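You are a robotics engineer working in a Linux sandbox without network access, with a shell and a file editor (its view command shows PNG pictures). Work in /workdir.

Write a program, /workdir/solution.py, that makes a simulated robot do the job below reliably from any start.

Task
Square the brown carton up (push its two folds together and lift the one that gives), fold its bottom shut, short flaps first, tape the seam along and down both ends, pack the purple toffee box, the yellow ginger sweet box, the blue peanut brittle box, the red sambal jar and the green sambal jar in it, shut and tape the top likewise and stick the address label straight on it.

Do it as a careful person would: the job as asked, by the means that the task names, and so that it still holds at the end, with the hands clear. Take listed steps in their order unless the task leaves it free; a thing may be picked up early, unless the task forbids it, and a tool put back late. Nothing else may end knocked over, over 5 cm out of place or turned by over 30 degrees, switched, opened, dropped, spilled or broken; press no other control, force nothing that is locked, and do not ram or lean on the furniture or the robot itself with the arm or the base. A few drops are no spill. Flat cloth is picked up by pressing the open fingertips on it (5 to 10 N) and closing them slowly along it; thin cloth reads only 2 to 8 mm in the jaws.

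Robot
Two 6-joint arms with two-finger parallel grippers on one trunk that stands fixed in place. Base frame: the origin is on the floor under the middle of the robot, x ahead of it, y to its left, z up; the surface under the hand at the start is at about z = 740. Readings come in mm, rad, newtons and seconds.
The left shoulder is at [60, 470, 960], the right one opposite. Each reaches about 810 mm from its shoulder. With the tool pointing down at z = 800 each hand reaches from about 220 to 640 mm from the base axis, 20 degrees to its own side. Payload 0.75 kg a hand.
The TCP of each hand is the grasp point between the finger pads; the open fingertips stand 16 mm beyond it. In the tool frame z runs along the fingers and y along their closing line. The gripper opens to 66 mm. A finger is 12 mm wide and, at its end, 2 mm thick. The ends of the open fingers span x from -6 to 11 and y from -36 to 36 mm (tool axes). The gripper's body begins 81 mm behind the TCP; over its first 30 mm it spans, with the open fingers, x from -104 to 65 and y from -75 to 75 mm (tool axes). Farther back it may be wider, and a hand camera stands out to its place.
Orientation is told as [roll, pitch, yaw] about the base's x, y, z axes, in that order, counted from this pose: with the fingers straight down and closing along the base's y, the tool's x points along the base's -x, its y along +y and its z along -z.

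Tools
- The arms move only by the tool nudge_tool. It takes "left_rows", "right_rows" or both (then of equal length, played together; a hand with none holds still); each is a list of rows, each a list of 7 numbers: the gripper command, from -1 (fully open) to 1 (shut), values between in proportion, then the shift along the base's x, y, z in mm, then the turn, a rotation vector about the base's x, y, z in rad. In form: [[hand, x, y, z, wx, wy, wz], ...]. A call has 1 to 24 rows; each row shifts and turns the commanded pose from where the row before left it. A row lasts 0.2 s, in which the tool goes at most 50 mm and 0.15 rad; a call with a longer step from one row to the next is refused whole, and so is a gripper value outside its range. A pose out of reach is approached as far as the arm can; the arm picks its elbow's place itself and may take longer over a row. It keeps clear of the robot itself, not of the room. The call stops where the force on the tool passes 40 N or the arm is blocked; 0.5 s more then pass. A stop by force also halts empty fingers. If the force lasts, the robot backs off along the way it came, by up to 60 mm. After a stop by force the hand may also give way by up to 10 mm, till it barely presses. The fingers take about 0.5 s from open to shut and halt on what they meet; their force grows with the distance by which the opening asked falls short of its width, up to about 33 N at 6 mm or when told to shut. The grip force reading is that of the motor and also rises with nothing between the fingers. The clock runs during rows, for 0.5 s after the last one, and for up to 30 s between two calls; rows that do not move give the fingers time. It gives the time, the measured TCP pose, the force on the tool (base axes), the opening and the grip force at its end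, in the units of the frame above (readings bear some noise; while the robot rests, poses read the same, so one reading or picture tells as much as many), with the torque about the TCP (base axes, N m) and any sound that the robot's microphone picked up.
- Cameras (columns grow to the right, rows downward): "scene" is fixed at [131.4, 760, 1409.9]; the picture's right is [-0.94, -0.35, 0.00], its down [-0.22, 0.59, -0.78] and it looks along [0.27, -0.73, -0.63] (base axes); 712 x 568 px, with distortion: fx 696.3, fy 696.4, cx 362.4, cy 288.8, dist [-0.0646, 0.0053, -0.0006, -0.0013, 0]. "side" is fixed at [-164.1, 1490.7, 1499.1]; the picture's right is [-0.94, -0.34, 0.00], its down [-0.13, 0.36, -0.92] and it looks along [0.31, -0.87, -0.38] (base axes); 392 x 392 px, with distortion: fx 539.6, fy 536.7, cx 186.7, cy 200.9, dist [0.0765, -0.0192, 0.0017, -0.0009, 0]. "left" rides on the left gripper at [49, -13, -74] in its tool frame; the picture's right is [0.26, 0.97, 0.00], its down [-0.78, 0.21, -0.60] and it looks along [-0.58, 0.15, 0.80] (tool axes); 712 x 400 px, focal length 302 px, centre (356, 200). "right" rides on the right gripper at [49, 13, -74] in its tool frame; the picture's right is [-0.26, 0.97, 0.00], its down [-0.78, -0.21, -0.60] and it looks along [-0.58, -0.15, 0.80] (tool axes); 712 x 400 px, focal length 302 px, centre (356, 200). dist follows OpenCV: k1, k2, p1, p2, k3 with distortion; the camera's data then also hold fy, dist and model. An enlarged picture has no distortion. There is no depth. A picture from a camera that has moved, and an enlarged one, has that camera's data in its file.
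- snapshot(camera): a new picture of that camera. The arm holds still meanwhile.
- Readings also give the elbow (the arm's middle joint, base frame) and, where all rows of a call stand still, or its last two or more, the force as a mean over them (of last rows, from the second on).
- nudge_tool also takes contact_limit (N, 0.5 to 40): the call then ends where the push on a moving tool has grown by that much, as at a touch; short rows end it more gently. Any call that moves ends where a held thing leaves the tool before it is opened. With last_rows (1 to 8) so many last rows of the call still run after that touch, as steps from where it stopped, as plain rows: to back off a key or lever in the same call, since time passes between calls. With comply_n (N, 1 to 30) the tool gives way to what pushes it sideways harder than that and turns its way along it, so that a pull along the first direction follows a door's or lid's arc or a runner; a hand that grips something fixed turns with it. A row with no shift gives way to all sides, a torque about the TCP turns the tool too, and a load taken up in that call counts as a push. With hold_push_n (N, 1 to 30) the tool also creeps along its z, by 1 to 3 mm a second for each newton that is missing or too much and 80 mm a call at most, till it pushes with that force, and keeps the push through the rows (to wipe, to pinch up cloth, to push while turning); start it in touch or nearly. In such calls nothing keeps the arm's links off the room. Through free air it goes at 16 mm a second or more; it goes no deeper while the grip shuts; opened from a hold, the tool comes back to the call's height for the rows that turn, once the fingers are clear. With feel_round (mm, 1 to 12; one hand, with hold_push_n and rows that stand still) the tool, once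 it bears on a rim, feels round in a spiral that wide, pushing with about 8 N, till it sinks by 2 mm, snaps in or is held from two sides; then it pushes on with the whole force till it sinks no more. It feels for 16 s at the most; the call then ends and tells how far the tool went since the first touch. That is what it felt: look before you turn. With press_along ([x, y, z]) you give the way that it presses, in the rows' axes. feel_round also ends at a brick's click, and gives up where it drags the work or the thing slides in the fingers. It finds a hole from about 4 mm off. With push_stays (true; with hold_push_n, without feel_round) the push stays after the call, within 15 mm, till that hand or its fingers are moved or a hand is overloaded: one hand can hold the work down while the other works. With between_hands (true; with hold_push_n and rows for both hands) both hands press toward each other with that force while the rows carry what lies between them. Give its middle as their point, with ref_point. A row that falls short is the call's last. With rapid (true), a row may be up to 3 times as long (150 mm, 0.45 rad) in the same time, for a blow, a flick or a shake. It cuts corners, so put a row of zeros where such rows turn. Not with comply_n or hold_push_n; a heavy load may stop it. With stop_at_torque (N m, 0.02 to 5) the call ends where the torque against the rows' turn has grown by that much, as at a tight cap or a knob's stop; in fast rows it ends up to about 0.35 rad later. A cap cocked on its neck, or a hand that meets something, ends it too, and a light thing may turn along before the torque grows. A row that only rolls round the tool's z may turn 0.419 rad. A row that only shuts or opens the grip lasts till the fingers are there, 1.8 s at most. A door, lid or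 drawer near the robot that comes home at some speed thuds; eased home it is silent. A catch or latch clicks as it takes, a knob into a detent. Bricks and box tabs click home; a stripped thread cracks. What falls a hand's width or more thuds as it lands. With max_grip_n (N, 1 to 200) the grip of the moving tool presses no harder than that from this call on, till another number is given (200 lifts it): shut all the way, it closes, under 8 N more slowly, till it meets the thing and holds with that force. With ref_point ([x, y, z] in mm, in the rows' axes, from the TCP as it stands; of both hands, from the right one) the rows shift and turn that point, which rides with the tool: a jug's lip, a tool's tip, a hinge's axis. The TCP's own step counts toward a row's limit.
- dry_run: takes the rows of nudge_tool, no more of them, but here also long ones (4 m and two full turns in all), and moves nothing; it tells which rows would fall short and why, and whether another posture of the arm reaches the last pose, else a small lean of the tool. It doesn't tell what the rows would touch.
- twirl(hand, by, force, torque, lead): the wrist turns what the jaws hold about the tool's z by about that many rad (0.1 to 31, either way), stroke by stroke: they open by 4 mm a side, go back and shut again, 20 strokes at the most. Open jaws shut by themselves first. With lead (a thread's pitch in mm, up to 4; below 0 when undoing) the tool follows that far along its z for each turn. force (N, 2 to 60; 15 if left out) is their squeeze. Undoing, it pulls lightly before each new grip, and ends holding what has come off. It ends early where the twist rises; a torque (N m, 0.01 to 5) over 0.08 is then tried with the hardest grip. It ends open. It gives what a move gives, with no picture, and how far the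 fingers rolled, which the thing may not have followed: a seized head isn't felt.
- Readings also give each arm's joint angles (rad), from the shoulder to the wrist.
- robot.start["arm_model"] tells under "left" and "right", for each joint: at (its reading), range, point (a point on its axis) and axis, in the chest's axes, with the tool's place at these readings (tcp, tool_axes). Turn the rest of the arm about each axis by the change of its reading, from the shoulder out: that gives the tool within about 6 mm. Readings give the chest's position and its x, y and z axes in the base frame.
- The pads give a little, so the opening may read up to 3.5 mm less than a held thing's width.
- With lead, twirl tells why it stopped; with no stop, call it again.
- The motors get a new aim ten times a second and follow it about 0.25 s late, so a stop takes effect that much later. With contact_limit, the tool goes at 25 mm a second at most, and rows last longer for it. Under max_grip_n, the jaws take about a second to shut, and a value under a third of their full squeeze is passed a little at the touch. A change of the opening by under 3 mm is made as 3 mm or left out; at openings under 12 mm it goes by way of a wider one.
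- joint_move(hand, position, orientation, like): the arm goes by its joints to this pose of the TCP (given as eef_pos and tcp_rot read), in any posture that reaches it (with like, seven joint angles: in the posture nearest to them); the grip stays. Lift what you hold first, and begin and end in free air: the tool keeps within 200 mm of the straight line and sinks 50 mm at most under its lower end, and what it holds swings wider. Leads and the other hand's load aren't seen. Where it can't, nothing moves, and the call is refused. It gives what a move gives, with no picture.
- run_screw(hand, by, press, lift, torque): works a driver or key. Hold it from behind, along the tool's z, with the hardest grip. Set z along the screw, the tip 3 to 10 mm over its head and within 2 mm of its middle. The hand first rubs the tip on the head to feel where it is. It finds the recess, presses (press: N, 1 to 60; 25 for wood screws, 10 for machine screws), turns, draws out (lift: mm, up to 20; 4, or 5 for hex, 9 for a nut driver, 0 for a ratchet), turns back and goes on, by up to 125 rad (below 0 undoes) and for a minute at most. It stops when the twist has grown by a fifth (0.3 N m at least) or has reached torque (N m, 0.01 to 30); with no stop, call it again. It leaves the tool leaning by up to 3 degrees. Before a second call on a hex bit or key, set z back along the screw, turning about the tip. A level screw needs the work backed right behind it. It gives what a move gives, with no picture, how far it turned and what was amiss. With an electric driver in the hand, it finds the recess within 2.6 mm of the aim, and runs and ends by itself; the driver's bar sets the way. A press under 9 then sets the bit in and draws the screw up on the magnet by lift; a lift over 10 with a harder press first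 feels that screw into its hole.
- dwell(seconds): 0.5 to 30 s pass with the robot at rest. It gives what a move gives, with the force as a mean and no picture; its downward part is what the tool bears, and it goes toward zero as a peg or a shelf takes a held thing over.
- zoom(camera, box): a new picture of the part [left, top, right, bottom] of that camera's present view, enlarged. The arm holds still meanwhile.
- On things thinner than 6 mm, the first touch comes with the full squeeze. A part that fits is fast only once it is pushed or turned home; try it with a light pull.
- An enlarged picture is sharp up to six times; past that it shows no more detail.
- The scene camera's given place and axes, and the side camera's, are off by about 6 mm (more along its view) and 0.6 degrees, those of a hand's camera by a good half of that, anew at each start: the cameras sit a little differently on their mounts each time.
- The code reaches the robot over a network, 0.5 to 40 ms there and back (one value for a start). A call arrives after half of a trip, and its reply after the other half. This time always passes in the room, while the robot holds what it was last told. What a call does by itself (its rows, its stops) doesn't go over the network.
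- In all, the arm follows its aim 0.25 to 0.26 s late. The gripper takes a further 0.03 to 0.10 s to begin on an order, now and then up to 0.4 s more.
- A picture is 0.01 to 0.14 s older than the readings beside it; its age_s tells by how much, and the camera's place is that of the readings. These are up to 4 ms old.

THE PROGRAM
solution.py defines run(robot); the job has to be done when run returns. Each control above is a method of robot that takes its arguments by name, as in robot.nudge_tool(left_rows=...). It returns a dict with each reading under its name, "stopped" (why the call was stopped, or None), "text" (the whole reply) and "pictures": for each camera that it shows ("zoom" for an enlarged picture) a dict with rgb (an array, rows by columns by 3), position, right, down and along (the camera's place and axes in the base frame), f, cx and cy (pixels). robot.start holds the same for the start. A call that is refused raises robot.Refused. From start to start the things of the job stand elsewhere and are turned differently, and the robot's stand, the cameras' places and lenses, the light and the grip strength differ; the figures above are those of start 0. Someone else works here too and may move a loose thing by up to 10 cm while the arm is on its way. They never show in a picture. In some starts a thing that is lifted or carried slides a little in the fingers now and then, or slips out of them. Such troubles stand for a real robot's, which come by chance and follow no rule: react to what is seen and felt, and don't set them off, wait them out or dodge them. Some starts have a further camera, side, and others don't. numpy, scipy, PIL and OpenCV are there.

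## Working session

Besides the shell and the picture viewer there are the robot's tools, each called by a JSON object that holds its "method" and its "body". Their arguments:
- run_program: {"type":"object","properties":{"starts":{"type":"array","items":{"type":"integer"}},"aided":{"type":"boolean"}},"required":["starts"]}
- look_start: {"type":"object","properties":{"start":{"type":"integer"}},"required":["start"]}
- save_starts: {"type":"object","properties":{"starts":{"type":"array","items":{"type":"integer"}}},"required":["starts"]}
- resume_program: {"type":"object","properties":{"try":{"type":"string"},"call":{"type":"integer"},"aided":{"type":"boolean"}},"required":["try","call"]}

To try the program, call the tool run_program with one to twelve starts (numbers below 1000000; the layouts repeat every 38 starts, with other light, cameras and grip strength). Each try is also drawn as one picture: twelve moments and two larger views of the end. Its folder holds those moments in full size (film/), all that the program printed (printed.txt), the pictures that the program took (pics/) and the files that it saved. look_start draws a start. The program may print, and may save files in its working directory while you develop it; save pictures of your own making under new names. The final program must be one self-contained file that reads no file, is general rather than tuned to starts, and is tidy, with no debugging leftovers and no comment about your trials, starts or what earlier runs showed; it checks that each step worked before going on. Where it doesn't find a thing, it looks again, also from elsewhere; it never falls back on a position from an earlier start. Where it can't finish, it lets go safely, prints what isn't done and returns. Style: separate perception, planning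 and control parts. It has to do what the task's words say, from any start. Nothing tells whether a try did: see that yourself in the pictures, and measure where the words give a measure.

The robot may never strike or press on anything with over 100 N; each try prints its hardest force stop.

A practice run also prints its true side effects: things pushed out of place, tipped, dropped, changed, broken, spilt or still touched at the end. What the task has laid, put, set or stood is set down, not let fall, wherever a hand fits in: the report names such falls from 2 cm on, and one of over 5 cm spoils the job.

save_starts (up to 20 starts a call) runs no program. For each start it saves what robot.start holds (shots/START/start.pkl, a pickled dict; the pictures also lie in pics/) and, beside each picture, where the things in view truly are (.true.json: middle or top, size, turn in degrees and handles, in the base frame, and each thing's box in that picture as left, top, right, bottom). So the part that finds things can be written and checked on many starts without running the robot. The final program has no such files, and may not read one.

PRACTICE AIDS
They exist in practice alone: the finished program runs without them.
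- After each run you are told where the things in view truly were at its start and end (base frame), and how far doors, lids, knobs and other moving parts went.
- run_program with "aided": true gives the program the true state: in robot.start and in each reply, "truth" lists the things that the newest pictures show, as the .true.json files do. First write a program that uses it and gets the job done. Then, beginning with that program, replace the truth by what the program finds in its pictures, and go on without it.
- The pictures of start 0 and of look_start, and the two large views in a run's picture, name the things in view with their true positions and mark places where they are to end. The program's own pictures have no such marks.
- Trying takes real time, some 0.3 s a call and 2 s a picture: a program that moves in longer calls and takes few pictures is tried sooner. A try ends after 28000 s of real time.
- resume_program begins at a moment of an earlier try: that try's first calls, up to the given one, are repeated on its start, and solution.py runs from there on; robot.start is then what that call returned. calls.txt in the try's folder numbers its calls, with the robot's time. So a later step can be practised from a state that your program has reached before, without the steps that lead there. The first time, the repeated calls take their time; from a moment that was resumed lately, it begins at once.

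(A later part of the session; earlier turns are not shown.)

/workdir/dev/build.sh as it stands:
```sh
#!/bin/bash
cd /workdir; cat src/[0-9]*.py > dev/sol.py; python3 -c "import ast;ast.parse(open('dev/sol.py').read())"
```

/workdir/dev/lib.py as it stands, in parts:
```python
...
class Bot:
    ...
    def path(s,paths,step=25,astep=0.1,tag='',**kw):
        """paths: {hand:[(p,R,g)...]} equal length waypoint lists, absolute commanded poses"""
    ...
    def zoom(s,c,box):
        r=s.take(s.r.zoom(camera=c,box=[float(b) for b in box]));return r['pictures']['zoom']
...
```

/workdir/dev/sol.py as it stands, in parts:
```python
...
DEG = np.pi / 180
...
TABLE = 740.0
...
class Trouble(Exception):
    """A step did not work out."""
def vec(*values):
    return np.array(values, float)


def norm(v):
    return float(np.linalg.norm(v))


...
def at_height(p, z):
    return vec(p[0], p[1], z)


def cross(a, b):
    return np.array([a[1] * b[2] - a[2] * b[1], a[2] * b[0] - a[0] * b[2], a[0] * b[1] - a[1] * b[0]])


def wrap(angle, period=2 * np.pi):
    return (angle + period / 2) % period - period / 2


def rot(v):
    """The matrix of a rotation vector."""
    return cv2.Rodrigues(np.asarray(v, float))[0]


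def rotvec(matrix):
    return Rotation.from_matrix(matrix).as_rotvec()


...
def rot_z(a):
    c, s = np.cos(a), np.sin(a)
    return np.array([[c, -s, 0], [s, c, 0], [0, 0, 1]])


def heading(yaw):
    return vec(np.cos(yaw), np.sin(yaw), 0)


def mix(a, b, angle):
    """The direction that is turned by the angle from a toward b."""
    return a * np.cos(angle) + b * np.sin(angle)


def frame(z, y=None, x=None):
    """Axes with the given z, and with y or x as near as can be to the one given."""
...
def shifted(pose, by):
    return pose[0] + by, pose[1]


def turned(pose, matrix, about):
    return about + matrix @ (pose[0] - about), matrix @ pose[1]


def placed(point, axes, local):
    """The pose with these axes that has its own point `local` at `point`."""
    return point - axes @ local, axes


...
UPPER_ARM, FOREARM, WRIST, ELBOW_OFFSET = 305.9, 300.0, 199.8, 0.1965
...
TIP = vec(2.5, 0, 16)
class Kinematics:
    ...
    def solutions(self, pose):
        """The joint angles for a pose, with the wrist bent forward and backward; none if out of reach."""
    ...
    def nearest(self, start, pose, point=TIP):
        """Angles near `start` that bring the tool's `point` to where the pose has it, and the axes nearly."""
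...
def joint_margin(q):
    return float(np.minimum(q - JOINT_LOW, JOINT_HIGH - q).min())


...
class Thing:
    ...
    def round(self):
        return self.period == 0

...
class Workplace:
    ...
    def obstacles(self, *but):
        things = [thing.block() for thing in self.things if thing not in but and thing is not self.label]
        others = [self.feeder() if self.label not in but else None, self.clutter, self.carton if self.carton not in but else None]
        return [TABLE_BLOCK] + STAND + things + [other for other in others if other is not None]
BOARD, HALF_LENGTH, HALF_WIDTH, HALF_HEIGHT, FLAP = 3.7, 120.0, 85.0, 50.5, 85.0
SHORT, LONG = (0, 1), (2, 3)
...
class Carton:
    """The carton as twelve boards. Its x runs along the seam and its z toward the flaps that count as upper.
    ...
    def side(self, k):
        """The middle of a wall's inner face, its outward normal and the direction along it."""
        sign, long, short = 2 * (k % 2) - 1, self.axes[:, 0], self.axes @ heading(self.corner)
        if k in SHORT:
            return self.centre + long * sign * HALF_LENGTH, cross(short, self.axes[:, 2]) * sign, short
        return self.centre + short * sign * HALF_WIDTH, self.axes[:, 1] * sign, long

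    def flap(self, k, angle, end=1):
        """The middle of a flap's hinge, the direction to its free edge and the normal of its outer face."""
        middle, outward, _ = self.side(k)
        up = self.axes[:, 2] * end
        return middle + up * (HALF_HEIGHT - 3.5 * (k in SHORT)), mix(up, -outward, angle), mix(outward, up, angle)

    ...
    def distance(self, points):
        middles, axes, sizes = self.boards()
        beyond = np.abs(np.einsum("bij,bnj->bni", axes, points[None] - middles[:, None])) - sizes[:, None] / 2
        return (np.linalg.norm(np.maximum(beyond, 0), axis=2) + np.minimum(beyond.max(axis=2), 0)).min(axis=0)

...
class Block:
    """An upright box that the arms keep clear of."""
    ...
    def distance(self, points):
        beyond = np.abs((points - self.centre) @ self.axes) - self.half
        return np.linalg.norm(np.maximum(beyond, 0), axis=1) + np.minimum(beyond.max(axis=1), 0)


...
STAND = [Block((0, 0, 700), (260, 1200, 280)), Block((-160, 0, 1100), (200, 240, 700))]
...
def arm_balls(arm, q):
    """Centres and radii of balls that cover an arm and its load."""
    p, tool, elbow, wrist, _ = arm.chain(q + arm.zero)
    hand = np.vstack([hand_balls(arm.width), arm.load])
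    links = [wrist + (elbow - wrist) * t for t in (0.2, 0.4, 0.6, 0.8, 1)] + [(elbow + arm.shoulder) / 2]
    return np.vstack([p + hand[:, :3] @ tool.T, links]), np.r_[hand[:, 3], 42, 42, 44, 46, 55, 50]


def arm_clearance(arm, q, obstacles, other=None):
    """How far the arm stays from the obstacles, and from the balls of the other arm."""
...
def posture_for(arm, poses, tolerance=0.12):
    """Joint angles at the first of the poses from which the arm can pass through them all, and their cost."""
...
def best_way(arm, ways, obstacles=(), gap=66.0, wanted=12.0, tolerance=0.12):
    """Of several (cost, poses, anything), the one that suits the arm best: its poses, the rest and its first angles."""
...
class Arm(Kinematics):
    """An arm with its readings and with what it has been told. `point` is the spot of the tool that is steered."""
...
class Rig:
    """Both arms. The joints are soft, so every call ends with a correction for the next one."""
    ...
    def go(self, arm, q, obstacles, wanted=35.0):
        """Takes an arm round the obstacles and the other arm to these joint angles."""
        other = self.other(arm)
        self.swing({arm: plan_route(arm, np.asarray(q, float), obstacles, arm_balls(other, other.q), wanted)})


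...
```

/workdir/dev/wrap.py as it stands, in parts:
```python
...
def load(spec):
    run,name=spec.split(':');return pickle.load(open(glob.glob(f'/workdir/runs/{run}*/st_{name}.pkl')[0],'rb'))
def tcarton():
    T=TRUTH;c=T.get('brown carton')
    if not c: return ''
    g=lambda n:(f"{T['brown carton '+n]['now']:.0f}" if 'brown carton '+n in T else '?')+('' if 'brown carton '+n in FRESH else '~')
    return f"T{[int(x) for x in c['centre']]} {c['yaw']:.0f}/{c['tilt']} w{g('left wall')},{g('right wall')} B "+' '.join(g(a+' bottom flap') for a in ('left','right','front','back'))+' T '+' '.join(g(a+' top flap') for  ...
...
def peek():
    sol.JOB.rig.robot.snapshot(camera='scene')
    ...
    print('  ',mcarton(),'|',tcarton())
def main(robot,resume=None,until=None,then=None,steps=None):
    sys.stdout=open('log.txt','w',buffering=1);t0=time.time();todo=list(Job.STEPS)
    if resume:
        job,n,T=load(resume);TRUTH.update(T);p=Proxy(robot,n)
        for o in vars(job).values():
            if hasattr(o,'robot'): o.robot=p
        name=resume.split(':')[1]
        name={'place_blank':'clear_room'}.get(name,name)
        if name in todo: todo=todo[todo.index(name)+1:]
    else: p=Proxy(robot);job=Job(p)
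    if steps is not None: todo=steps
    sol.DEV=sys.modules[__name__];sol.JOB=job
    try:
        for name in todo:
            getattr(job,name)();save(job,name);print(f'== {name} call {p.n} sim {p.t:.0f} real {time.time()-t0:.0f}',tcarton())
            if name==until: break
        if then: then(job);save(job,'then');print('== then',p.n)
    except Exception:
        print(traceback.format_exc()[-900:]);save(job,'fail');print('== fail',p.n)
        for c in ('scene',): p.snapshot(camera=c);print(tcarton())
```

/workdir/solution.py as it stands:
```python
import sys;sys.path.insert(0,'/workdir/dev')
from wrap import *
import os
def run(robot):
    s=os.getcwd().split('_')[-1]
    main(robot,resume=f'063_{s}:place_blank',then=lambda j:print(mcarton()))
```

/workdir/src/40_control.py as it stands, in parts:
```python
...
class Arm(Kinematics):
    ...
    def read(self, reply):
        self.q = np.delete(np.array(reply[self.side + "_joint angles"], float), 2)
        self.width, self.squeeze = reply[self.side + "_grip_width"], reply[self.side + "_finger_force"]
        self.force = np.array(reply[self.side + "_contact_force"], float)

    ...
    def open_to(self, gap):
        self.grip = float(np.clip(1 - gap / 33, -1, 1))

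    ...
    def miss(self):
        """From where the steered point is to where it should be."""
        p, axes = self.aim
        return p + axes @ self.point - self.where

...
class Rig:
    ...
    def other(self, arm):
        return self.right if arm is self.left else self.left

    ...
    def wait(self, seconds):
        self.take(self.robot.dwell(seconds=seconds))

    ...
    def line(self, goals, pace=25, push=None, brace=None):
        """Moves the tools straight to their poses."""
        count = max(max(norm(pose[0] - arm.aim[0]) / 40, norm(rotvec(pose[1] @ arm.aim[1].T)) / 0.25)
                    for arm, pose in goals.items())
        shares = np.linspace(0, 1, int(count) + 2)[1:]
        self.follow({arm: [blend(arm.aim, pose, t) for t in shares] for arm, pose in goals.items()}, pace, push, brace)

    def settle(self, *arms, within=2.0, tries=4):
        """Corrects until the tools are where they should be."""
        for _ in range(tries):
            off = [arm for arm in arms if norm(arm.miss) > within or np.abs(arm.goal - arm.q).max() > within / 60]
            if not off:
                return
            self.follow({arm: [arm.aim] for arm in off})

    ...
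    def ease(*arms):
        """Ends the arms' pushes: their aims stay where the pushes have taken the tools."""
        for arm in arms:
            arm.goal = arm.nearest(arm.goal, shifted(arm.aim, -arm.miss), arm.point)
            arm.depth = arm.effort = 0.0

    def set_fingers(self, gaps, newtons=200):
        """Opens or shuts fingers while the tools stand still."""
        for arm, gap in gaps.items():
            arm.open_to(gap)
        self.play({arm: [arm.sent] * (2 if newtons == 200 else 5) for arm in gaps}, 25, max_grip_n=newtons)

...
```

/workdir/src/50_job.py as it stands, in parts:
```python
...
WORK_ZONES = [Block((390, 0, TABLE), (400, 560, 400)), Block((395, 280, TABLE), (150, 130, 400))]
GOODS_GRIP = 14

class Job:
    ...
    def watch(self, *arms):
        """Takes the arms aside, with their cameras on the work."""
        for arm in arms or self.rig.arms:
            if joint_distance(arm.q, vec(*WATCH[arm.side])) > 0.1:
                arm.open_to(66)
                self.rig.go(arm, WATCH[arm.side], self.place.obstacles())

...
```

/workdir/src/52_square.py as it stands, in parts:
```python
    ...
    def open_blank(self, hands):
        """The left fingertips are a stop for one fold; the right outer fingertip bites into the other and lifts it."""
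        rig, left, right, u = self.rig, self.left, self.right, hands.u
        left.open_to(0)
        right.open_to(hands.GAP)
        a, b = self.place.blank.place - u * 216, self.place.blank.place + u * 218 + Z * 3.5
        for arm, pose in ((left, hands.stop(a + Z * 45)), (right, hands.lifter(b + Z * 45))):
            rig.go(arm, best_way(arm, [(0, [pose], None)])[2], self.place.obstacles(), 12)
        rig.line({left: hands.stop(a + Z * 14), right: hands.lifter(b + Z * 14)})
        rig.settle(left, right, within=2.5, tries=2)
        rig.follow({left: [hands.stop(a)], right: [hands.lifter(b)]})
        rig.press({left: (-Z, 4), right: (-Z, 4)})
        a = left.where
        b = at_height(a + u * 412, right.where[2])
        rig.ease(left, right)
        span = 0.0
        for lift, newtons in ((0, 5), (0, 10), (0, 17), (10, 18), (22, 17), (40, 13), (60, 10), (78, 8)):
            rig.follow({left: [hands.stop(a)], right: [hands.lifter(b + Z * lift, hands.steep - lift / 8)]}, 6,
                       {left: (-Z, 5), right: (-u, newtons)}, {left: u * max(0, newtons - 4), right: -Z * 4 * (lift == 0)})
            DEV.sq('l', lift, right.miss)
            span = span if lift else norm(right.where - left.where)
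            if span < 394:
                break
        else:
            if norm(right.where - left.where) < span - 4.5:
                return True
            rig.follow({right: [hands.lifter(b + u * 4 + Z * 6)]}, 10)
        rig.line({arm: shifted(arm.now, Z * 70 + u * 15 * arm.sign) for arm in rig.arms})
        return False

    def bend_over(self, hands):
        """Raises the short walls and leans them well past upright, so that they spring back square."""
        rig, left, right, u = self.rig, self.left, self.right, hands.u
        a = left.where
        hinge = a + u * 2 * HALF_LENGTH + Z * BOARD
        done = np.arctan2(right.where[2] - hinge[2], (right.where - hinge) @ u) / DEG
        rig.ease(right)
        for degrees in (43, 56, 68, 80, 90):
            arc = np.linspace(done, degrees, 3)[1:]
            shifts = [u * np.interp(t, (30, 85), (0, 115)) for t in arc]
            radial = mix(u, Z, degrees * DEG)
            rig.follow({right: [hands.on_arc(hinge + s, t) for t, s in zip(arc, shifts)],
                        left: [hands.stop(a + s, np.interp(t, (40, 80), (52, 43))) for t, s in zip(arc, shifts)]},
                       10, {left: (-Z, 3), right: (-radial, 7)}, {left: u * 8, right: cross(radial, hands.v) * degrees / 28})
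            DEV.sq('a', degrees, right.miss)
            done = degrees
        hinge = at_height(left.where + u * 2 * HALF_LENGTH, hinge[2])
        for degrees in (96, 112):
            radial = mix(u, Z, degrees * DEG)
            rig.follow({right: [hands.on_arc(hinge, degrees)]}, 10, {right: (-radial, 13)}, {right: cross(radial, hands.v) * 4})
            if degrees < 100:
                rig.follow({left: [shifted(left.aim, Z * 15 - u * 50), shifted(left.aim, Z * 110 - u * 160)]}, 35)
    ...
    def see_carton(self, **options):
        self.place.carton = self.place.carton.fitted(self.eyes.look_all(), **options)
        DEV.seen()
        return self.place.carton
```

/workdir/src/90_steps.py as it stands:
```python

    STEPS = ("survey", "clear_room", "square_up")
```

View /workdir/runs/053_start3/film.png

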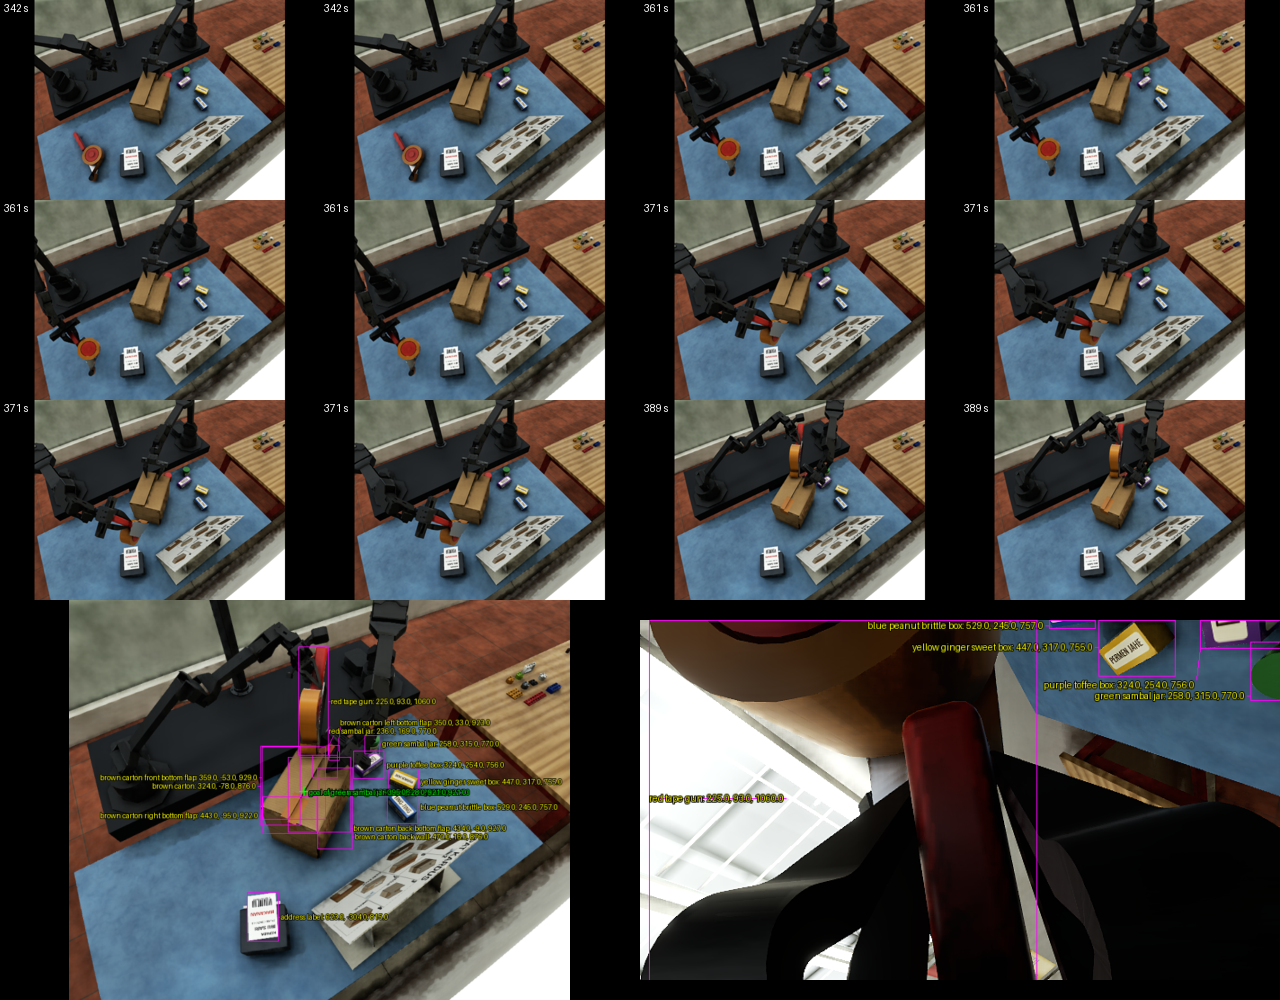

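```bash
cd /workdir; for r in 038 041; do echo "### $r"; cat runs/${r}_*/solution.py | cut -c1-240; grep "carton" runs/${r}_*/log.txt | cut -c1-170; done
```

```text
### 038
import sys;sys.path.insert(0,'/workdir/dev')
from lib import *
def run(robot):
    b=boot(robot);cam=b.snap('scene')
    M,s,n,w=box_true(b);sd={'left':-1,'right':1}
    def fp(h,a,r=60):
        o=s*sd[h];H=M+o*120+Z*47;lean=np.interp(a,(60,100,150),(22,20,10))*D
        R=frame(-Z*np.cos(lean)-o*np.sin(lean),x=-o)
        t=H+r*(Z*np.cos(a*D)-o*np.sin(a*D))+3.7*(o*np.cos(a*D)+Z*np.sin(a*D))
        return t-R@A(np.interp(a,(60,100),(11,-6)),0,16),R
    b.g={h:1 for h in SH}
    b.path({h:[(b.p(h)+Z*20+s*sd[h]*15,None)] for h in SH})
    jgo(b,{h:(fp(h,45)[0]+Z*40,fp(h,45)[1]) for h in SH})
    settle(b,{h:fp(h,45) for h in SH},n=1);b.snap('left');b.snap('right')
    a0=45
    for a1 in (90,120,140,160,175,80):
        b.path({h:[fp(h,a) for a in np.linspace(a0,a1,int(abs(a1-a0)/7)+1)[1:]] for h in SH});a0=a1
        b.zoom_at('scene',M+Z*50,200,cam);b.carton()
        if a1==175: b.take(robot.dwell(seconds=25))
   carton [294.0, -116.0, 876.0] -43.0 90 wall 88 bot LRFB 73 107 -1 -2 top 1~ 0 ?~ ?~
   carton [293.0, -118.0, 876.0] -43.0 90 wall 88 bot LRFB 83 122 -1 -2 top 1~ 0 ?~ ?~
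   carton [293.0, -118.0, 876.0] -43.0 90 wall 88 bot LRFB 86 137 -0 -2 top 1~ 0 ?~ ?~
   carton [292.0, -116.0, 878.0] -43.0 90 wall 88 bot LRFB 88 149 2 -2 top 1~ 0 ?~ ?~
   carton [293.0, -115.0, 878.0] -43.0 90 wall 88 bot LRFB 89 150 5 -2 top 1~ 0 ?~ ?~
   carton [299.0, -125.0, 876.0] -45.0 90 wall 88 bot LRFB 68 108 -1 -2 top 1~ 0 ?~ 1
### 041
import sys;sys.path.insert(0,'/workdir/dev')
from lib import *
def run(robot):
    b=boot(robot);cam=b.snap('scene');b.quiet=True
    M,s,n,w=box_true(b);sd={'left':-1,'right':1};off={'left':n*17,'right':0*n}
    def fp(h,a,r=60):
        o=s*sd[h];H=M+o*120+Z*47+off[h];lean=np.interp(a,(60,100,150),(22,20,10))*D
        R=frame(-Z*np.cos(lean)-o*np.sin(lean),x=-o)
        t=H+r*(Z*np.cos(a*D)-o*np.sin(a*D))+3.7*(o*np.cos(a*D)+Z*np.sin(a*D))
        return t-R@A(np.interp(a,(60,100),(11,-6)),0,16),R
    b.path({h:[fp(h,70)] for h in SH})
    for top,T in ((150,6),(150,14),(150,30),(150,30),(175,15)):
        b.path({h:[fp(h,a) for a in np.linspace(70,top if h=='left' else 125,8)] for h in SH});b.snap('scene');print(T,end='');b.carton()
        b.take(robot.dwell(seconds=T))
        b.path({h:[fp(h,a) for a in (120,90,60,40)] for h in SH});b.snap('scene');b.carton()
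        if b.truth['brown carton left bottom flap']['now']>86: break
    b.path({h:[(fp(h,40)[0]+Z*40,None)] for h in SH})
    M,s,n,w=box_true(b);sd={'left':1,'right':-1};b.quiet=False
    def fp(h,a,lo=None):
        o=n*sd[h];H=M+o*85+Z*50.5+s*(-15 if h=='left' else 25)+off[h]
        r=np.interp(a,(30,90),(66,54)) 
        if lo is None: lo=np.interp(a,(0,45,90),(0,25,20) if h=='left' else (10,35,40))
        ls=-28 if h=='left' else 15
        z=-unit(Z+o*np.tan(lo*D)+s*np.tan(ls*D))
        R=frame(z,y=n*(1 if h=='left' else 1));sg=np.sign(R[:,1]@o)
        t=H+r*(Z*np.cos(a*D)-o*np.sin(a*D))+3.7*(o*np.cos(a*D)+Z*np.sin(a*D))
        return t-R@A(2,(33 if h=='left' else 16)*sg,16),R
    b.g={'left':-1,'right':0.03}
    P={h:(fp(h,0)[0]+n*sd[h]*16,fp(h,0)[1]) for h in SH}
    b.path({'right':[(b.p('right')+Z*30-n*30,None)],'left':[(b.p('left')+Z*30,None)]})
    jgo(b,{h:(P[h][0]+Z*45,P[h][1]) for h in SH})
    settle(b,P,n=1)
    a0=-7
    for a1 in (20,45,70,100):
        b.path({h:[fp(h,a+(a*.15 if h=='left' else 0)) for a in np.linspace(a0,a1,int(abs(a1-a0)/7)+1)[1:]] for h in SH});a0=a1
        b.zoom_at('scene',M+Z*50,200,cam);b.carton()
        if b.last['stopped']: return
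    b.path({'left':[fp('left',115,l) for l in (14,7,0)]});b.zoom_at('scene',M+Z*50,200,cam);b.carton()
6   carton [304.0, -119.0, 876.0] -47.0 90 wall 88 bot LRFB 130 114 -1 -1 top 1 0 ?~ 1~
   carton [303.0, -119.0, 876.0] -47.0 90 wall 88 bot LRFB 78 92 -1 -1 top 1~ 0 ?~ 1~
14   carton [302.0, -118.0, 876.0] -47.0 90 wall 88 bot LRFB 128 116 -1 -1 top 1 0~ ?~ 1~
   carton [300.0, -118.0, 876.0] -48.0 90 wall 88 bot LRFB 80 92 -1 -1 top 1 0~ ?~ 1~
30   carton [298.0, -116.0, 876.0] -48.0 90 wall 88 bot LRFB 129 113 -1 -1 top 1 0 ?~ 1~
   carton [297.0, -116.0, 876.0] -48.0 90 wall 88 bot LRFB 80 92 -1 -1 top 1~ 0 ?~ 1~
30   carton [295.0, -112.0, 876.0] -48.0 90 wall 88 bot LRFB 126 115 -1 -1 top 1 0~ ?~ 1~
   carton [294.0, -113.0, 876.0] -49.0 90 wall 88 bot LRFB 80 92 -1 -1 top 1~ 0 ?~ 1~
15   carton [286.0, -104.0, 876.0] -48.0 90 wall 88 bot LRFB 145 119 -1 -1 top 1 0~ ?~ 1~
   carton [286.0, -106.0, 876.0] -49.0 90 wall 89 bot LRFB 88 92 -1 -1 top 1~ 0 ?~ 1~
   carton [295.0, -101.0, 876.0] -47.0 90 wall 88 bot LRFB 88 92 12 8 top 1~ 0~ -0 1~
   carton [295.0, -102.0, 876.0] -48.0 90 wall 88 bot LRFB 89 92 35 21 top 1~ 0~ 1 1~
   carton [290.0, -107.0, 876.0] -48.0 90 wall 88 bot LRFB 89 92 57 21 top 1~ 0~ 1~ -4
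   carton [281.0, -116.0, 876.0] -46.0 90 wall 88 bot LRFB 90 92 82 15 top 1~ 0~ 9 -4~
   carton [277.0, -122.0, 876.0] -46.0 90 wall 88 bot LRFB 90 92 84 16 top 1~ 0~ 9~ -5
```

```bash
cd /workdir; python3 - <<'E'
import cv2,glob,numpy as np
f=sorted(glob.glob('runs/053_start3/pics/*zoom.png'))+sorted(glob.glob('runs/055_start3/pics/*zoom.png'))[:1]
print(f)
ims=[cv2.resize(cv2.imread(x),(400,400)) for x in f][:8]
cv2.imwrite('dev/v.png',np.vstack([np.hstack(ims[:4]),np.hstack(ims[4:8])]))
E
```

```text
['runs/053_start3/pics/234_zoom.png', 'runs/053_start3/pics/236_zoom.png', 'runs/053_start3/pics/238_zoom.png', 'runs/053_start3/pics/240_zoom.png', 'runs/053_start3/pics/242_zoom.png', 'runs/053_start3/pics/251_zoom.png', 'runs/053_start3/pics/253_zoom.png', 'runs/055_start3/pics/247_zoom.png']
```

View /workdir/dev/v.png

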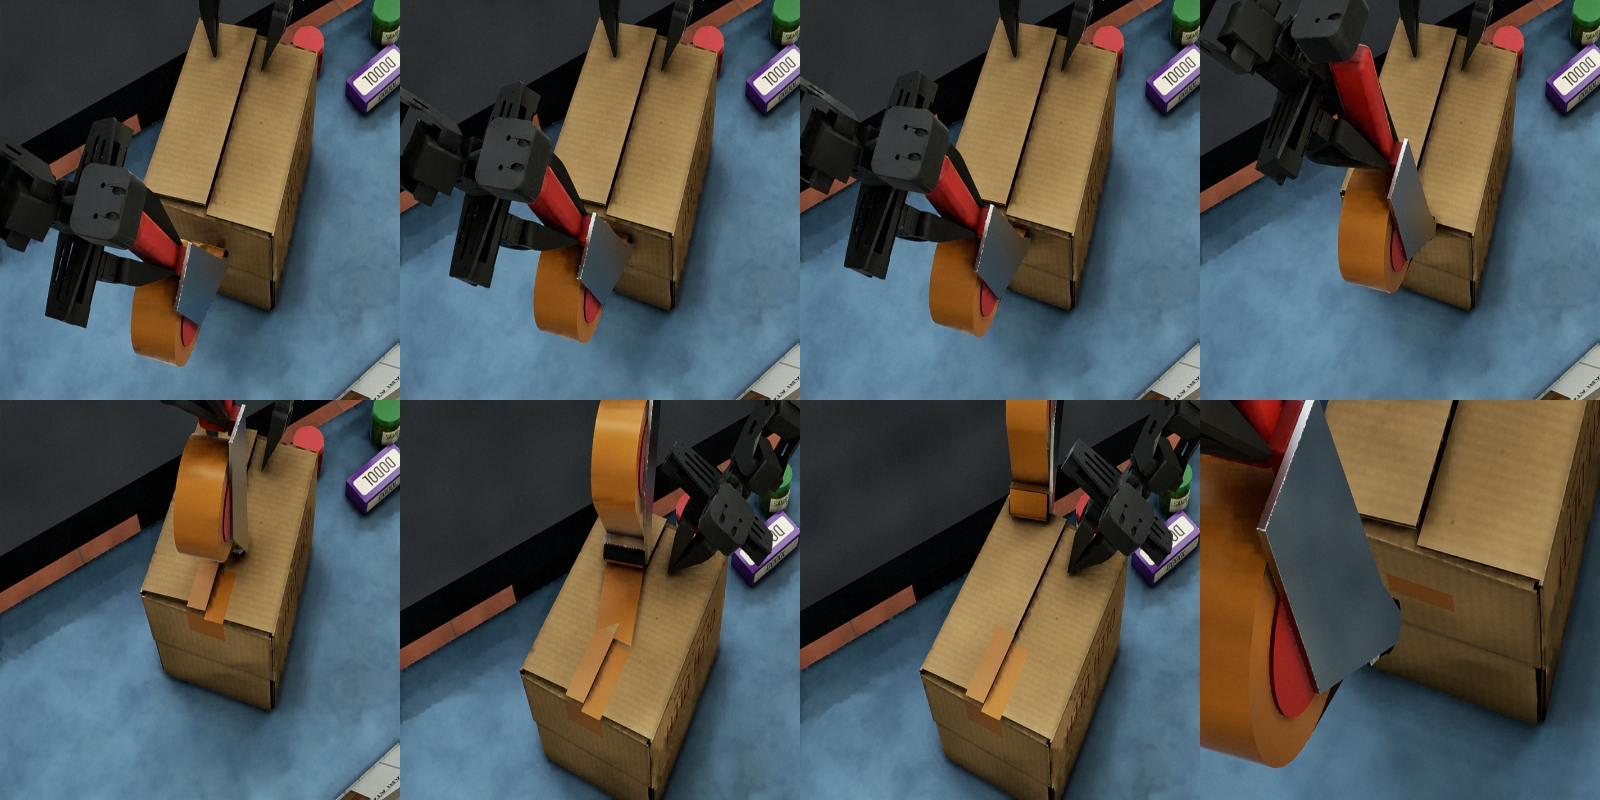

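```bash
cd /workdir; cat > dev/scan_tape.py <<'E'
import sys;sys.path.insert(0,'/workdir/dev')
from sol import *
np.set_printoptions(precision=2,suppress=True,linewidth=170)
arm=Arm('right');arm.width=22
ROLLER=vec(141,-50,0)
def tool(P,phi,s,be):
    gx=mix(-Z,s,phi*DEG);gy=mix(s,Z,phi*DEG);G=np.column_stack([gx,gy,np.cross(gx,gy)])
    T=frame(vec(np.sin(be*DEG),0,-np.cos(be*DEG)),y=-Y)
    return P+G@(vec(-44,-17,-5)-ROLLER),G@T
KEY=[(160,-50,-18),(133,-50,-18),(133,0,-15),(115,13,-5),(60,13,8),(0,13,20),(-60,13,32),(-115,13,48),(-133,-5,55),(-133,-50,55),(-170,-60,55)]
def rate(x,y,yaw,top,be,show=False):
    s=heading(yaw*DEG);q=None;worst=[9,9,0,999]
    for a,z,ph in KEY:
        pose=tool(vec(x,y,top)+s*a+Z*z,ph,s,be)
        so=arm.solutions(pose)
        if not so: return None
        q=so[0];r=norm(pose[0]-pose[1][:,2]*WRIST-arm.shoulder)
        c=arm_clearance(arm,q,STAND)
        if show: print(a,z,ph,(q/DEG).round(),round(r),round(c))
        worst=[min(worst[0],joint_margin(q)),min(worst[1],q[4]),max(worst[2],r),min(worst[3],c)]
    return worst
if __name__=='__main__':
  for be in (35,46):
    print('beta',be)
    for x in (380,420):
      for y in (-100,-40,20,80):
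        o=''
        for yaw in (-50,-40,-30,-20,-10,0):
            w=[rate(x,y,yaw,t,be) for t in (930,848)]
            o+=' |'+(f'{min(w[0][0],w[1][0]):5.2f} {min(w[0][1],w[1][1]):4.2f} {max(w[0][2],w[1][2]):3.0f} {min(w[0][3],w[1][3]):3.0f}' if all(w) else ' '*18)
        print(x,f'{y:4d}',o)
  rate(400,-20,-25,930,46,True)
E
python3 dev/scan_tape.py
```

```text
beta 35
380 -100  | 0.16 0.31 585  27 | 0.41 0.28 522  -3 | 0.59 0.25 532 -21 | 0.36 0.21 580 -26 |                   |                  
380  -40  |                   | 0.18 0.30 580  -3 | 0.44 0.33 545 -21 | 0.14 0.23 596 -26 |                   |                  
380   20  |                   |                   | 0.23 0.38 571 -21 |                   |                   |                  
380   80  |                   |                   |                   |                   |                   |                  
420 -100  | 0.17 0.29 582  45 | 0.42 0.32 518  37 | 0.45 0.22 569  19 |                   |                   |                  
420  -40  |                   | 0.21 0.33 576  37 | 0.35 0.30 581  19 |                   |                   |                  
420   20  |                   |                   | 0.06 0.40 600  19 |                   |                   |                  
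420   80  |                   |                   |                   |                   |                   |                  
beta 46
380 -100  |                   | 0.32 0.57 559  -5 | 0.53 0.54 564 -29 |                   |                   |                  
380  -40  |                   |                   | 0.35 0.62 578 -29 |                   |                   |                  
380   20  |                   |                   |                   |                   |                   |                  
380   80  |                   |                   |                   |                   |                   |                  
420 -100  |                   | 0.34 0.60 554  35 | 0.05 0.53 600  11 |                   |                   |                  
420  -40  |                   |                   |                   |                   |                   |                  
420   20  |                   |                   |                   |                   |                   |                  
420   80  |                   |                   |                   |                   |                   |                  
```

```bash
cd /workdir; python3 - <<'E'
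p='src/52_square.py';s=open(p).read()
s=s.replace("10, {left: (-Z, 3), right: (-radial, 7)}, {left: u * 8, right","10, {right: (-radial, 7)}, {left: u * 8 - Z * 2, right")
s=s.replace("        rig.ease(right)\n        for degrees in (43","        rig.ease(left, right)\n        for degrees in (43")
open(p,'w').write(s)
open('src/32_hands.py','a').write('''class FlapHand:
    """Poses in which the outer fingertip of a hand lies on one of the carton's upper flaps.

    `leans` tells, for some angles of the flap, how far the hand leans outward; `slant` is its lean along the hinge.
    """

    def __init__(self, arm, carton, k, gap, offset, leans, slant, flip):
        self.arm, self.carton, self.k, self.gap, self.offset = arm, carton, k, gap, offset
        self.leans, self.slant, self.flip = np.transpose(leans), slant, flip
        self.point = vec(2.5, flip * gap / 2, 16)

    def pose(self, degrees, radius=66.0, lean=None):
        hinge, onward, normal = self.carton.flap(self.k, degrees * DEG)
        _, outward, along = self.carton.side(self.k)
        lean = np.interp(degrees, *self.leans) if lean is None else lean
        axes = frame(-Z - outward * np.tan(lean * DEG) - along * np.tan(self.slant * DEG), y=outward * self.flip)
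        return placed(hinge + onward * radius + normal * BOARD + along * self.offset, axes, self.point)

    def resistance(self, degrees):
        """The force that the hand has to exert."""
        stiffness = 0.055 if self.k in SHORT else 0.085
        return -self.carton.flap(self.k, degrees * DEG)[2] * stiffness * max(degrees, 0)


''')
open('src/54_flaps.py','w').write('''
    def stand_up(self):
        """Pinches the uppermost bottom flap of the lying carton and stands the carton on its top flaps."""
        rig, left, carton = self.rig, self.left, self.place.carton
        u, v = carton.axes[:, 0], -carton.axes[:, 2]
        hinge, onward, normal = carton.flap(3, 0.0)
        axes = frame(mix(v, u, 30 * DEG), x=-u)
        grasp = hinge + onward * 64 + normal * BOARD / 2 - u * 20, axes
        left.open_to(50)
        before = shifted(grasp, -axes[:, 2] * 65)
        rig.go(left, best_way(left, [(0, [before, grasp], None)])[2], self.place.obstacles(), 15)
        rig.settle(left, within=4, tries=2)
        rig.line({left: grasp})
        rig.settle(left, within=2.5, tries=2)
        rig.set_fingers({left: 0})
        if not 1 < left.width < 6:
            raise Trouble("the flap was missed")
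        turn, path = wrap(WORK_YAW - carton.yaw), []
        for t in np.linspace(0, 1, 16)[1:]:
            pitch = np.interp(t, (0.1, 0.75), (0, 90)) * DEG
            low = (HALF_WIDTH + BOARD) * np.cos(pitch) + (HALF_HEIGHT + FLAP) * np.sin(pitch)
            centre = at_height(carton.centre + (WORK_PLACE - carton.centre) * t, TABLE + low + np.interp(t, (0, 0.1, 0.75, 1), (0, 30, 30, 14)))
            path.append(shifted(turned(grasp, rot_z(turn * np.interp(t, (0.4, 1), (0, 1))) @ rot(-u * pitch), carton.centre), centre - carton.centre))
        rig.follow({left: path[:8]})
        rig.follow({left: path[8:]})
        rig.settle(left, within=4, tries=2)
        rig.line({left: shifted(path[-1], -Z * 15)}, 8)
        held = left.width > 1
        rig.set_fingers({left: 50})
        rig.line({left: shifted(path[-1], -path[-1][1][:, 2] * 50)})
        self.place.carton = Carton(at_height(WORK_PLACE, TABLE + FLAP + HALF_HEIGHT), rot_z(WORK_YAW), carton.corner)
        self.watch()
        self.see_carton(corner=True, flaps=SHORT + LONG)

    def take_flaps(self, *hands):
        """Lowers the open fingers over the edges of standing flaps."""
        rig, above = self.rig, {}
        for hand in hands:
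            hand.arm.open_to(hand.gap)
            hand.degrees = hand.carton.upper[hand.k] / DEG - 11
            above[hand.arm] = hand.pose(hand.degrees, 108)
            rig.go(hand.arm, best_way(hand.arm, [(0, [above[hand.arm]], None)])[2], self.place.obstacles(), 10)
            hand.arm.point = hand.point
        rig.settle(*above, within=3.5, tries=2)
        rig.line({hand.arm: hand.pose(hand.degrees) for hand in hands})

    def bend_flaps(self, hands, stages, holding=()):
        """Folds flaps through the stages (in degrees) while other hands hold theirs."""
        for degrees in stages:
            paths = {hand.arm: [hand.pose(t) for t in np.linspace(hand.degrees, degrees, 4)[1:]] for hand in hands}
            self.rig.follow(paths, 12, brace={hand.arm: hand.resistance(degrees) for hand in hands})
            for hand in hands:
                hand.degrees, hand.carton.upper[hand.k] = degrees, max(0, degrees) * DEG
            DEV.fl(degrees)

    def shut_flaps(self):
        """Folds the short flaps, then the long ones, and leaves the left hand holding these down."""
        rig, left, right, carton = self.rig, self.left, self.right, self.place.carton
        near = FlapHand(left, carton, 0, 32, 18, ((0, 14), (60, 26), (90, 22)), 0, FLIP[0])
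        far = FlapHand(right, carton, 1, 32, -10, ((0, 8), (60, 26), (95, 24), (140, 8)), 0, FLIP[1])
        self.take_flaps(near, far)
        self.bend_flaps([near, far], (20, 45, 70, 92))
        self.bend_flaps([far], (110, 128, 142, 142))
        rig.wait(8)
        rig.follow({right: [far.pose(t) for t in (125, 105, 85)] + [shifted(far.pose(85), Z * 70)]})
        carton.upper[1] = np.pi / 2
        DEV.fl('far')
        right.point = TIP
        front = FlapHand(right, carton, 2, 36, 50, ((0, 4), (40, 16), (90, 30)), 0, FLIP[2])
        self.take_flaps(front)
        self.bend_flaps([front], (20, 45, 70, 88))
        rig.follow({left: [near.pose(84), shifted(near.pose(80), Z * 80 - carton.axes[:, 0] * 30)]})
        left.point = TIP
        DEV.fl('near')
        front.gap, front.point = 0, TIP
        right.point = TIP
        right.open_to(0)
        rig.follow({right: [front.pose(88, 60)]}, 6, brace={right: front.resistance(70)})
        back = FlapHand(left, carton, 3, 40, -65, ((0, 2), (40, 14), (90, 20)), -28, FLIP[3])
        self.take_flaps(back)
        self.bend_flaps([back], (20, 45, 70, 88))
        rig.follow({left: [back.pose(90, 65, 0)]}, 6, brace={left: -Z * 8})
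        DEV.fl('both')
        rig.follow({right: [shifted(right.aim, Z * 30), shifted(right.aim, Z * 90 - carton.axes[:, 1] * 60)], left: [left.aim] * 2}, 12, brace={left: -Z * 14})
        carton.upper[:] = np.pi / 2
        DEV.fl('end')
''')
p='src/50_job.py';s=open(p).read()
s=s.replace("GOODS_GRIP = 14","WORK_PLACE, WORK_YAW = vec(405, -90, TABLE), -38 * DEG\nFLIP=[1,1,1,1]\nGOODS_GRIP = 14")
open(p,'w').write(s)
open('src/90_steps.py','w').write('''
    STEPS = ("survey", "clear_room", "square_up", "stand_up", "shut_flaps")
''')
p='dev/wrap.py';s=open(p).read()
s=s.replace("def main(","""def local(arm):
    c=sol.JOB.place.carton;I=lambda v:np.round(v).astype(int);return f"{arm.side[0].upper()}{I((arm.where-c.centre)@c.axes)}m{I(arm.miss@c.axes)}F{I(arm.force@c.axes)}"
def fl(tag):
    j=sol.JOB;peek();print(' ',tag,local(j.left),local(j.right),tcarton())
def main(""")
open(p,'w').write(s)
open('dev/dry.py','w').write('''"""kinematic dry run of steps from a saved job"""
import sys;sys.path.insert(0,'/workdir/dev')
import wrap,sol
from wrap import *
class Dry:
    def __getattr__(s,k): return lambda *a,**kw:None
def setup(spec,quiet=False):
    job,n,T=load(spec);sol.DEV=Dry();sol.JOB=job;rig=job.rig;rig.calls=0
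    def play(self,ways,pace,**o):
        self.calls+=1
    def report(arms,tag,err=0):
        c=job.place.carton;o=tag
        for a in arms:
            pts,r=arm_balls(a,a.q);body=slice(10,21)
            cl=(c.distance(pts)-r) if c else np.zeros(len(r))+99
            ot=rig.other(a)
            o+=f" {a.side[0]} q{(a.q/DEG).round().astype(int)} mg{joint_margin(a.q):.2f} body{cl[body].min():.0f} link{cl[-6:].min():.0f} st{arm_clearance(a,a.q,STAND):.0f} ob{arm_clearance(a,a.q,job.place.obstacles(c,job.place.gun)[3:]):.0f}"
        o+=f" apart{arm_clearance(rig.left,rig.left.q,[Block((0,0,-9000),(1,1,1))],arm_balls(rig.right,rig.right.q))+10:.0f}"+(f' ERR{err:.0f}' if err>2 else '')
        if not quiet or err>2: print(o)
    def follow(self,paths,pace=25,push=None,brace=None):
        self.calls+=1;err=0
        for a,ps in paths.items():
            for p in ps:
                a.goal=a.nearest(a.goal,p,a.point);g=a.pose(a.goal);err=max(err,norm(g[0]+g[1]@a.point-p[0]-p[1]@a.point),norm(rotvec(g[1]@p[1].T))/DEG)
            a.q=a.goal.copy();a.width=(1-a.grip)*33
        report(paths,'f',err)
    def swing(self,ways,pace=46):
        self.calls+=1
        for a,w in ways.items(): a.goal=np.array(w[-1]);a.q=a.goal.copy();a.width=(1-a.grip)*33
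        report(ways,f's{len(w)}')
    def fingers(self,gaps,newtons=200):
        for a,g in gaps.items(): a.open_to(g);a.width=max(g,3)
    Rig.play=play;Rig.follow=follow;Rig.swing=swing;Rig.set_fingers=fingers;Rig.wait=lambda s,t:None
    Job.see_carton=lambda s,**k:s.place.carton
    for a in rig.arms: a.q=a.goal.copy()
    return job
''')
E
bash dev/build.sh; cat > dev/t4.py <<'E'
from dry import *
j=setup('069_start26:square_up');j.stand_up();c=j.place.carton
for k,arm,args in ((0,j.left,(32,18,((0,14),(60,26),(90,22)),0)),(1,j.right,(32,-10,((0,8),(60,26),(95,24),(140,8)),0)),(2,j.right,(36,50,((0,4),(40,16),(90,30)),0)),(3,j.left,(40,-65,((0,2),(40,14),(90,20)),-28))):
    for f in (1,-1):
        h=FlapHand(arm,c,k,*args,f);q,cost=posture_for(arm,[h.pose(-11,108)]+[h.pose(t) for t in (-11,20,45,70,90)])
        print(k,f,None if q is None else (q/DEG).round(),round(cost,2),'camera dir',(h.pose(45)[1][:,0]@c.axes).round(1))
E
cd dev; python3 t4.py
```

```text
Traceback (most recent call last):
  File "/workdir/dev/t4.py", line 2, in <module>
    j=setup('069_start26:square_up');j.stand_up();c=j.place.carton
                                     ~~~~~~~~~~^^
  File "/workdir/dev/sol.py", line 1370, in stand_up
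    rig.go(left, best_way(left, [(0, [before, grasp], None)])[2], self.place.obstacles(), 15)
                 ~~~~~~~~^^^^^^^^^^^^^^^^^^^^^^^^^^^^^^^^^^^^
  File "/workdir/dev/sol.py", line 784, in best_way
    raise Trouble("no way for the hand to get there")
sol.Trouble: no way for the hand to get there
```

```bash
cd /workdir/dev; cat > t5.py <<'E'
from dry import *
j=setup('069_start26:square_up');left=j.left;carton=j.place.carton
u, v = carton.axes[:, 0], -carton.axes[:, 2]
hinge, onward, normal = carton.flap(3, 0.0)
for a in (30,40,50):
  for off in (-20,10):
    for sx in (-1,1):
        axes = frame(mix(v, u, a * DEG), x=sx*u)
        grasp = hinge + onward * 64 + normal * BOARD / 2 +u * off, axes
        o=''
        for p in (shifted(grasp, -axes[:, 2] * 65),shifted(grasp, -v * 45),grasp):
            q,c=posture_for(left,[p]);o+=f' | {None if q is None else (q/DEG).round()} {c:.1f} '+('' if q is None else f'{arm_clearance(left,q,STAND):.0f}')
        print(a,off,sx,o)
E
python3 t5.py
```

```text
30 -20 -1  | [  91.   30.  125. -117.   76.   67.] 0.0 3 | [  89.   33.  118. -117.   73.   63.] 0.0 11 | [  82.   34.  116. -124.   70.   64.] 0.0 29
30 -20 1  | [  91.   30.  125. -117.   76. -113.] 0.0 3 | [  89.   33.  118. -117.   73. -117.] 0.0 11 | [  82.   34.  116. -124.   70. -116.] 0.0 29
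30 10 -1  | [  91.   33.  118. -116.   74.   63.] 0.0 3 | [  89.   36.  110. -116.   71.   59.] 0.0 11 | [  82.   37.  109. -122.   68.   60.] 0.0 29
30 10 1  | [  91.   33.  118. -116.   74. -117.] 0.0 3 | [  89.   36.  110. -116.   71. -121.] 0.0 11 | [  82.   37.  109. -122.   68. -120.] 0.0 29
40 -20 -1  | [  85.   27.  133. -133.   75.   74.] 0.0 16 | [  85.   31.  124. -131.   71.   70.] 0.0 19 | [  78.   31.  122. -139.   68.   72.] 0.0 30
40 -20 1  | [  85.   27.  133. -133.   75. -106.] 0.0 16 | [  85.   31.  124. -131.   71. -110.] 0.0 19 | [  78.   31.  122. -139.   68. -108.] 0.0 30
40 10 -1  | [  86.   30.  126. -131.   72.   71.] 0.0 15 | [  86.   34.  117. -130.   68.   67.] 0.0 19 | [  79.   34.  115. -137.   65.   68.] 0.0 30
40 10 1  | [  86.   30.  126. -131.   72. -109.] 0.0 15 | [  86.   34.  117. -130.   68. -113.] 0.0 19 | [  79.   34.  115. -137.   65. -112.] 0.0 30
50 -20 -1  | [  78.   26.  139. -151.   74.   81.] 0.0 29 | [  80.   29.  128. -147.   69.   77.] 0.0 29 | [  72.   30.  126. -155.   66.   79.] 0.0 37
50 -20 1  | [  78.   26.  139. -151.   74.  -99.] 0.0 29 | [  80.   29.  128. -147.   69. -103.] 0.0 29 | [  72.   30.  126. -155.   66. -101.] 0.0 37
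50 10 -1  | [  79.   28.  132. -149.   71.   79.] 0.0 29 | [  81.   32.  122. -146.   66.   74.] 0.0 29 | [  74.   33.  119. -153.   63.   76.] 0.0 37
50 10 1  | [  79.   28.  132. -149.   71. -101.] 0.0 29 | [  81.   32.  122. -146.   66. -106.] 0.0 29 | [  74.   33.  119. -153.   63. -104.] 0.0 37
```

```bash
cd /workdir; sed -i 's/frame(mix(v, u, 30 \* DEG), x=-u)/frame(mix(v, u, 37 * DEG), x=-u)/; s/BOARD \/ 2 - u \* 20, axes/BOARD \/ 2 - u * 35, axes/; s/before = shifted(grasp, -axes\[:, 2\] \* 65)/before = shifted(grasp, -axes[:, 2] * 60)/' src/54_flaps.py; bash dev/build.sh; cd dev; python3 t4.py
```

```text
s4 l q[  86   27  133 -129   76   74] mg0.69 body60 link174 st15 ob285 apart491
f l q[  78   31  124 -135   69   71] mg0.63 body2 link123 st30 ob297 apart461
f l q[ 57  20  72 -10  41 -29] mg0.83 body165 link257 st201 ob295 apart390
f l q[ 55  25  72 -12  45  22] mg0.73 body105 link213 st193 ob284 apart421
f l q[ 55  26  75 -13  43  23] mg0.72 body90 link201 st192 ob283 apart423
f l q[ 56  18  76 -13  49  22] mg0.85 body144 link251 st203 ob297 apart434
s1 l q[  9 -14  85  -4  72 -76] mg0.89 body382 link473 st223 ob341 apart761
0 1 [ 64.  26.  56.  -5.  83. 116.] 0.01 camera dir [ 0. -1.  0.]
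0 -1 [ 64.  27.  55.  -5.  84. -63.] 0.01 camera dir [-0.  1. -0.]
1 1 [ 31.  45.  24.   6. 114. 161.] 0.65 camera dir [-0.  1. -0.]
1 -1 None inf camera dir [ 0. -1.  0.]
2 1 [  40.   11.   78.   -1.   87. -101.] 0.01 camera dir [ 1. -0.  0.]
2 -1 [39. 11. 78. -1. 87. 78.] 0.01 camera dir [-1.  0.  0.]
3 1 [55. 22. 66. -5. 62. 16.] 0.01 camera dir [-0.9  0.  -0.5]
3 -1 [  55.   21.   68.   -5.   62. -164.] 0.29 camera dir [ 0.9 -0.   0.5]
```

```bash
cd /workdir; sed -i 's/(95, 24), (140, 8)), 0, FLIP\[1\])/(95, 24), (140, 8)), -18, FLIP[1])/' src/54_flaps.py; sed -i 's/^FLIP=.*/FLIP=[-1,-1,-1,1]/' src/50_job.py; bash dev/build.sh; cd dev; cat > t4.py <<'E'
from dry import *
j=setup('069_start26:square_up');j.stand_up();print('FLAPS');j.shut_flaps();print(j.rig.calls)
E
python3 t4.py | sed -n '/FLAPS/,$p'
```

```text
FLAPS
s1 l q[ 64  27  55  -5  84 -63] mg0.55 body107 link209 st190 ob289 apart381
s1 r q[ 28  26  59  13  83 -27] mg0.61 body83 link179 st193 ob335 apart158
f l q[ 64  28  61  -5  76 -63] mg0.65 body66 link175 st189 ob287 r q[ 29  24  69  14  75 -28] mg0.74 body41 link147 st194 ob328 apart143
f l q[ 63  32  55  -7  75 -64] mg0.53 body58 link161 st181 ob278 r q[ 30  23  71  19  76 -28] mg0.76 body37 link145 st196 ob342 apart99
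f l q[ 63  34  56  -9  68 -63] mg0.55 body41 link146 st178 ob275 r q[ 30  24  73  25  77 -31] mg0.75 body20 link129 st195 ob339 apart81
f l q[ 62  37  56 -10  64 -63] mg0.53 body18 link122 st173 ob270 r q[ 30  25  77  29  74 -34] mg0.73 body-5 link107 st193 ob333 apart61
f l q[ 61  41  53  -9  65 -64] mg0.46 body-1 link99 st164 ob262 r q[ 32  26  81  29  69 -35] mg0.72 body-15 link89 st193 ob328 apart51
f r q[ 33  25  85  25  63 -33] mg0.73 body-14 link78 st193 ob328 apart49
f r q[ 35  25  88  19  56 -30] mg0.73 body-13 link67 st193 ob320 apart50
f r q[ 35  26  90  15  52 -28] mg0.72 body-13 link59 st193 ob311 apart50
f r q[ 35  26  90  15  52 -28] mg0.72 body-13 link59 st193 ob311 apart50
f r q[ 31  23  70  27  81 -29] mg0.72 body48 link151 st197 ob359 apart44
s2 r q[39 11 78 -1 87 78] mg0.62 body106 link206 st211 ob434 apart75
f r q[39 13 83 -1 80 78] mg0.74 body64 link171 st209 ob412 apart51
f r q[40 16 80  1 75 79] mg0.83 body63 link165 st207 ob389 apart50
f r q[39 16 84  3 64 78] mg0.90 body50 link166 st207 ob367 apart37
f r q[39 15 90  5 51 75] mg0.91 body49 link180 st207 ob347 apart29
f r q[39 15 97  8 41 72] mg0.92 body62 link192 st208 ob335 apart36
f l q[ 63  32  50  -9  75 -64] mg0.46 body86 link184 st182 ob279 apart65
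f r q[ 38  12 103   9  38  70] mg0.97 body62 link194 st211 ob355 apart83
s1 l q[55 22 66 -5 62 16] mg0.73 body77 link193 st198 ob289 apart128
f l q[56 23 73 -6 55 18] mg0.77 body42 link163 st196 ob288 apart118
f l q[57 24 71 -1 54 16] mg0.75 body44 link161 st195 ob288 apart95
f l q[58 25 73  6 50 13] mg0.74 body34 link155 st194 ob287 apart83
f l q[58 26 75  9 45 11] mg0.71 body32 link158 st191 ob285 apart80
f l q[58 27 78 13 42  8] mg0.69 body43 link174 st190 ob283 apart84
f l q[ 65  32  69 -14  52  31] mg0.61 body56 link182 st181 ob281 apart62
f r q[ 36  -4 104   8  52  71] mg1.21 body168 link291 st222 ob445 l q[ 65  32  69 -14  52  31] mg0.61 body56 link182 st181 ob281 apart95
35
```

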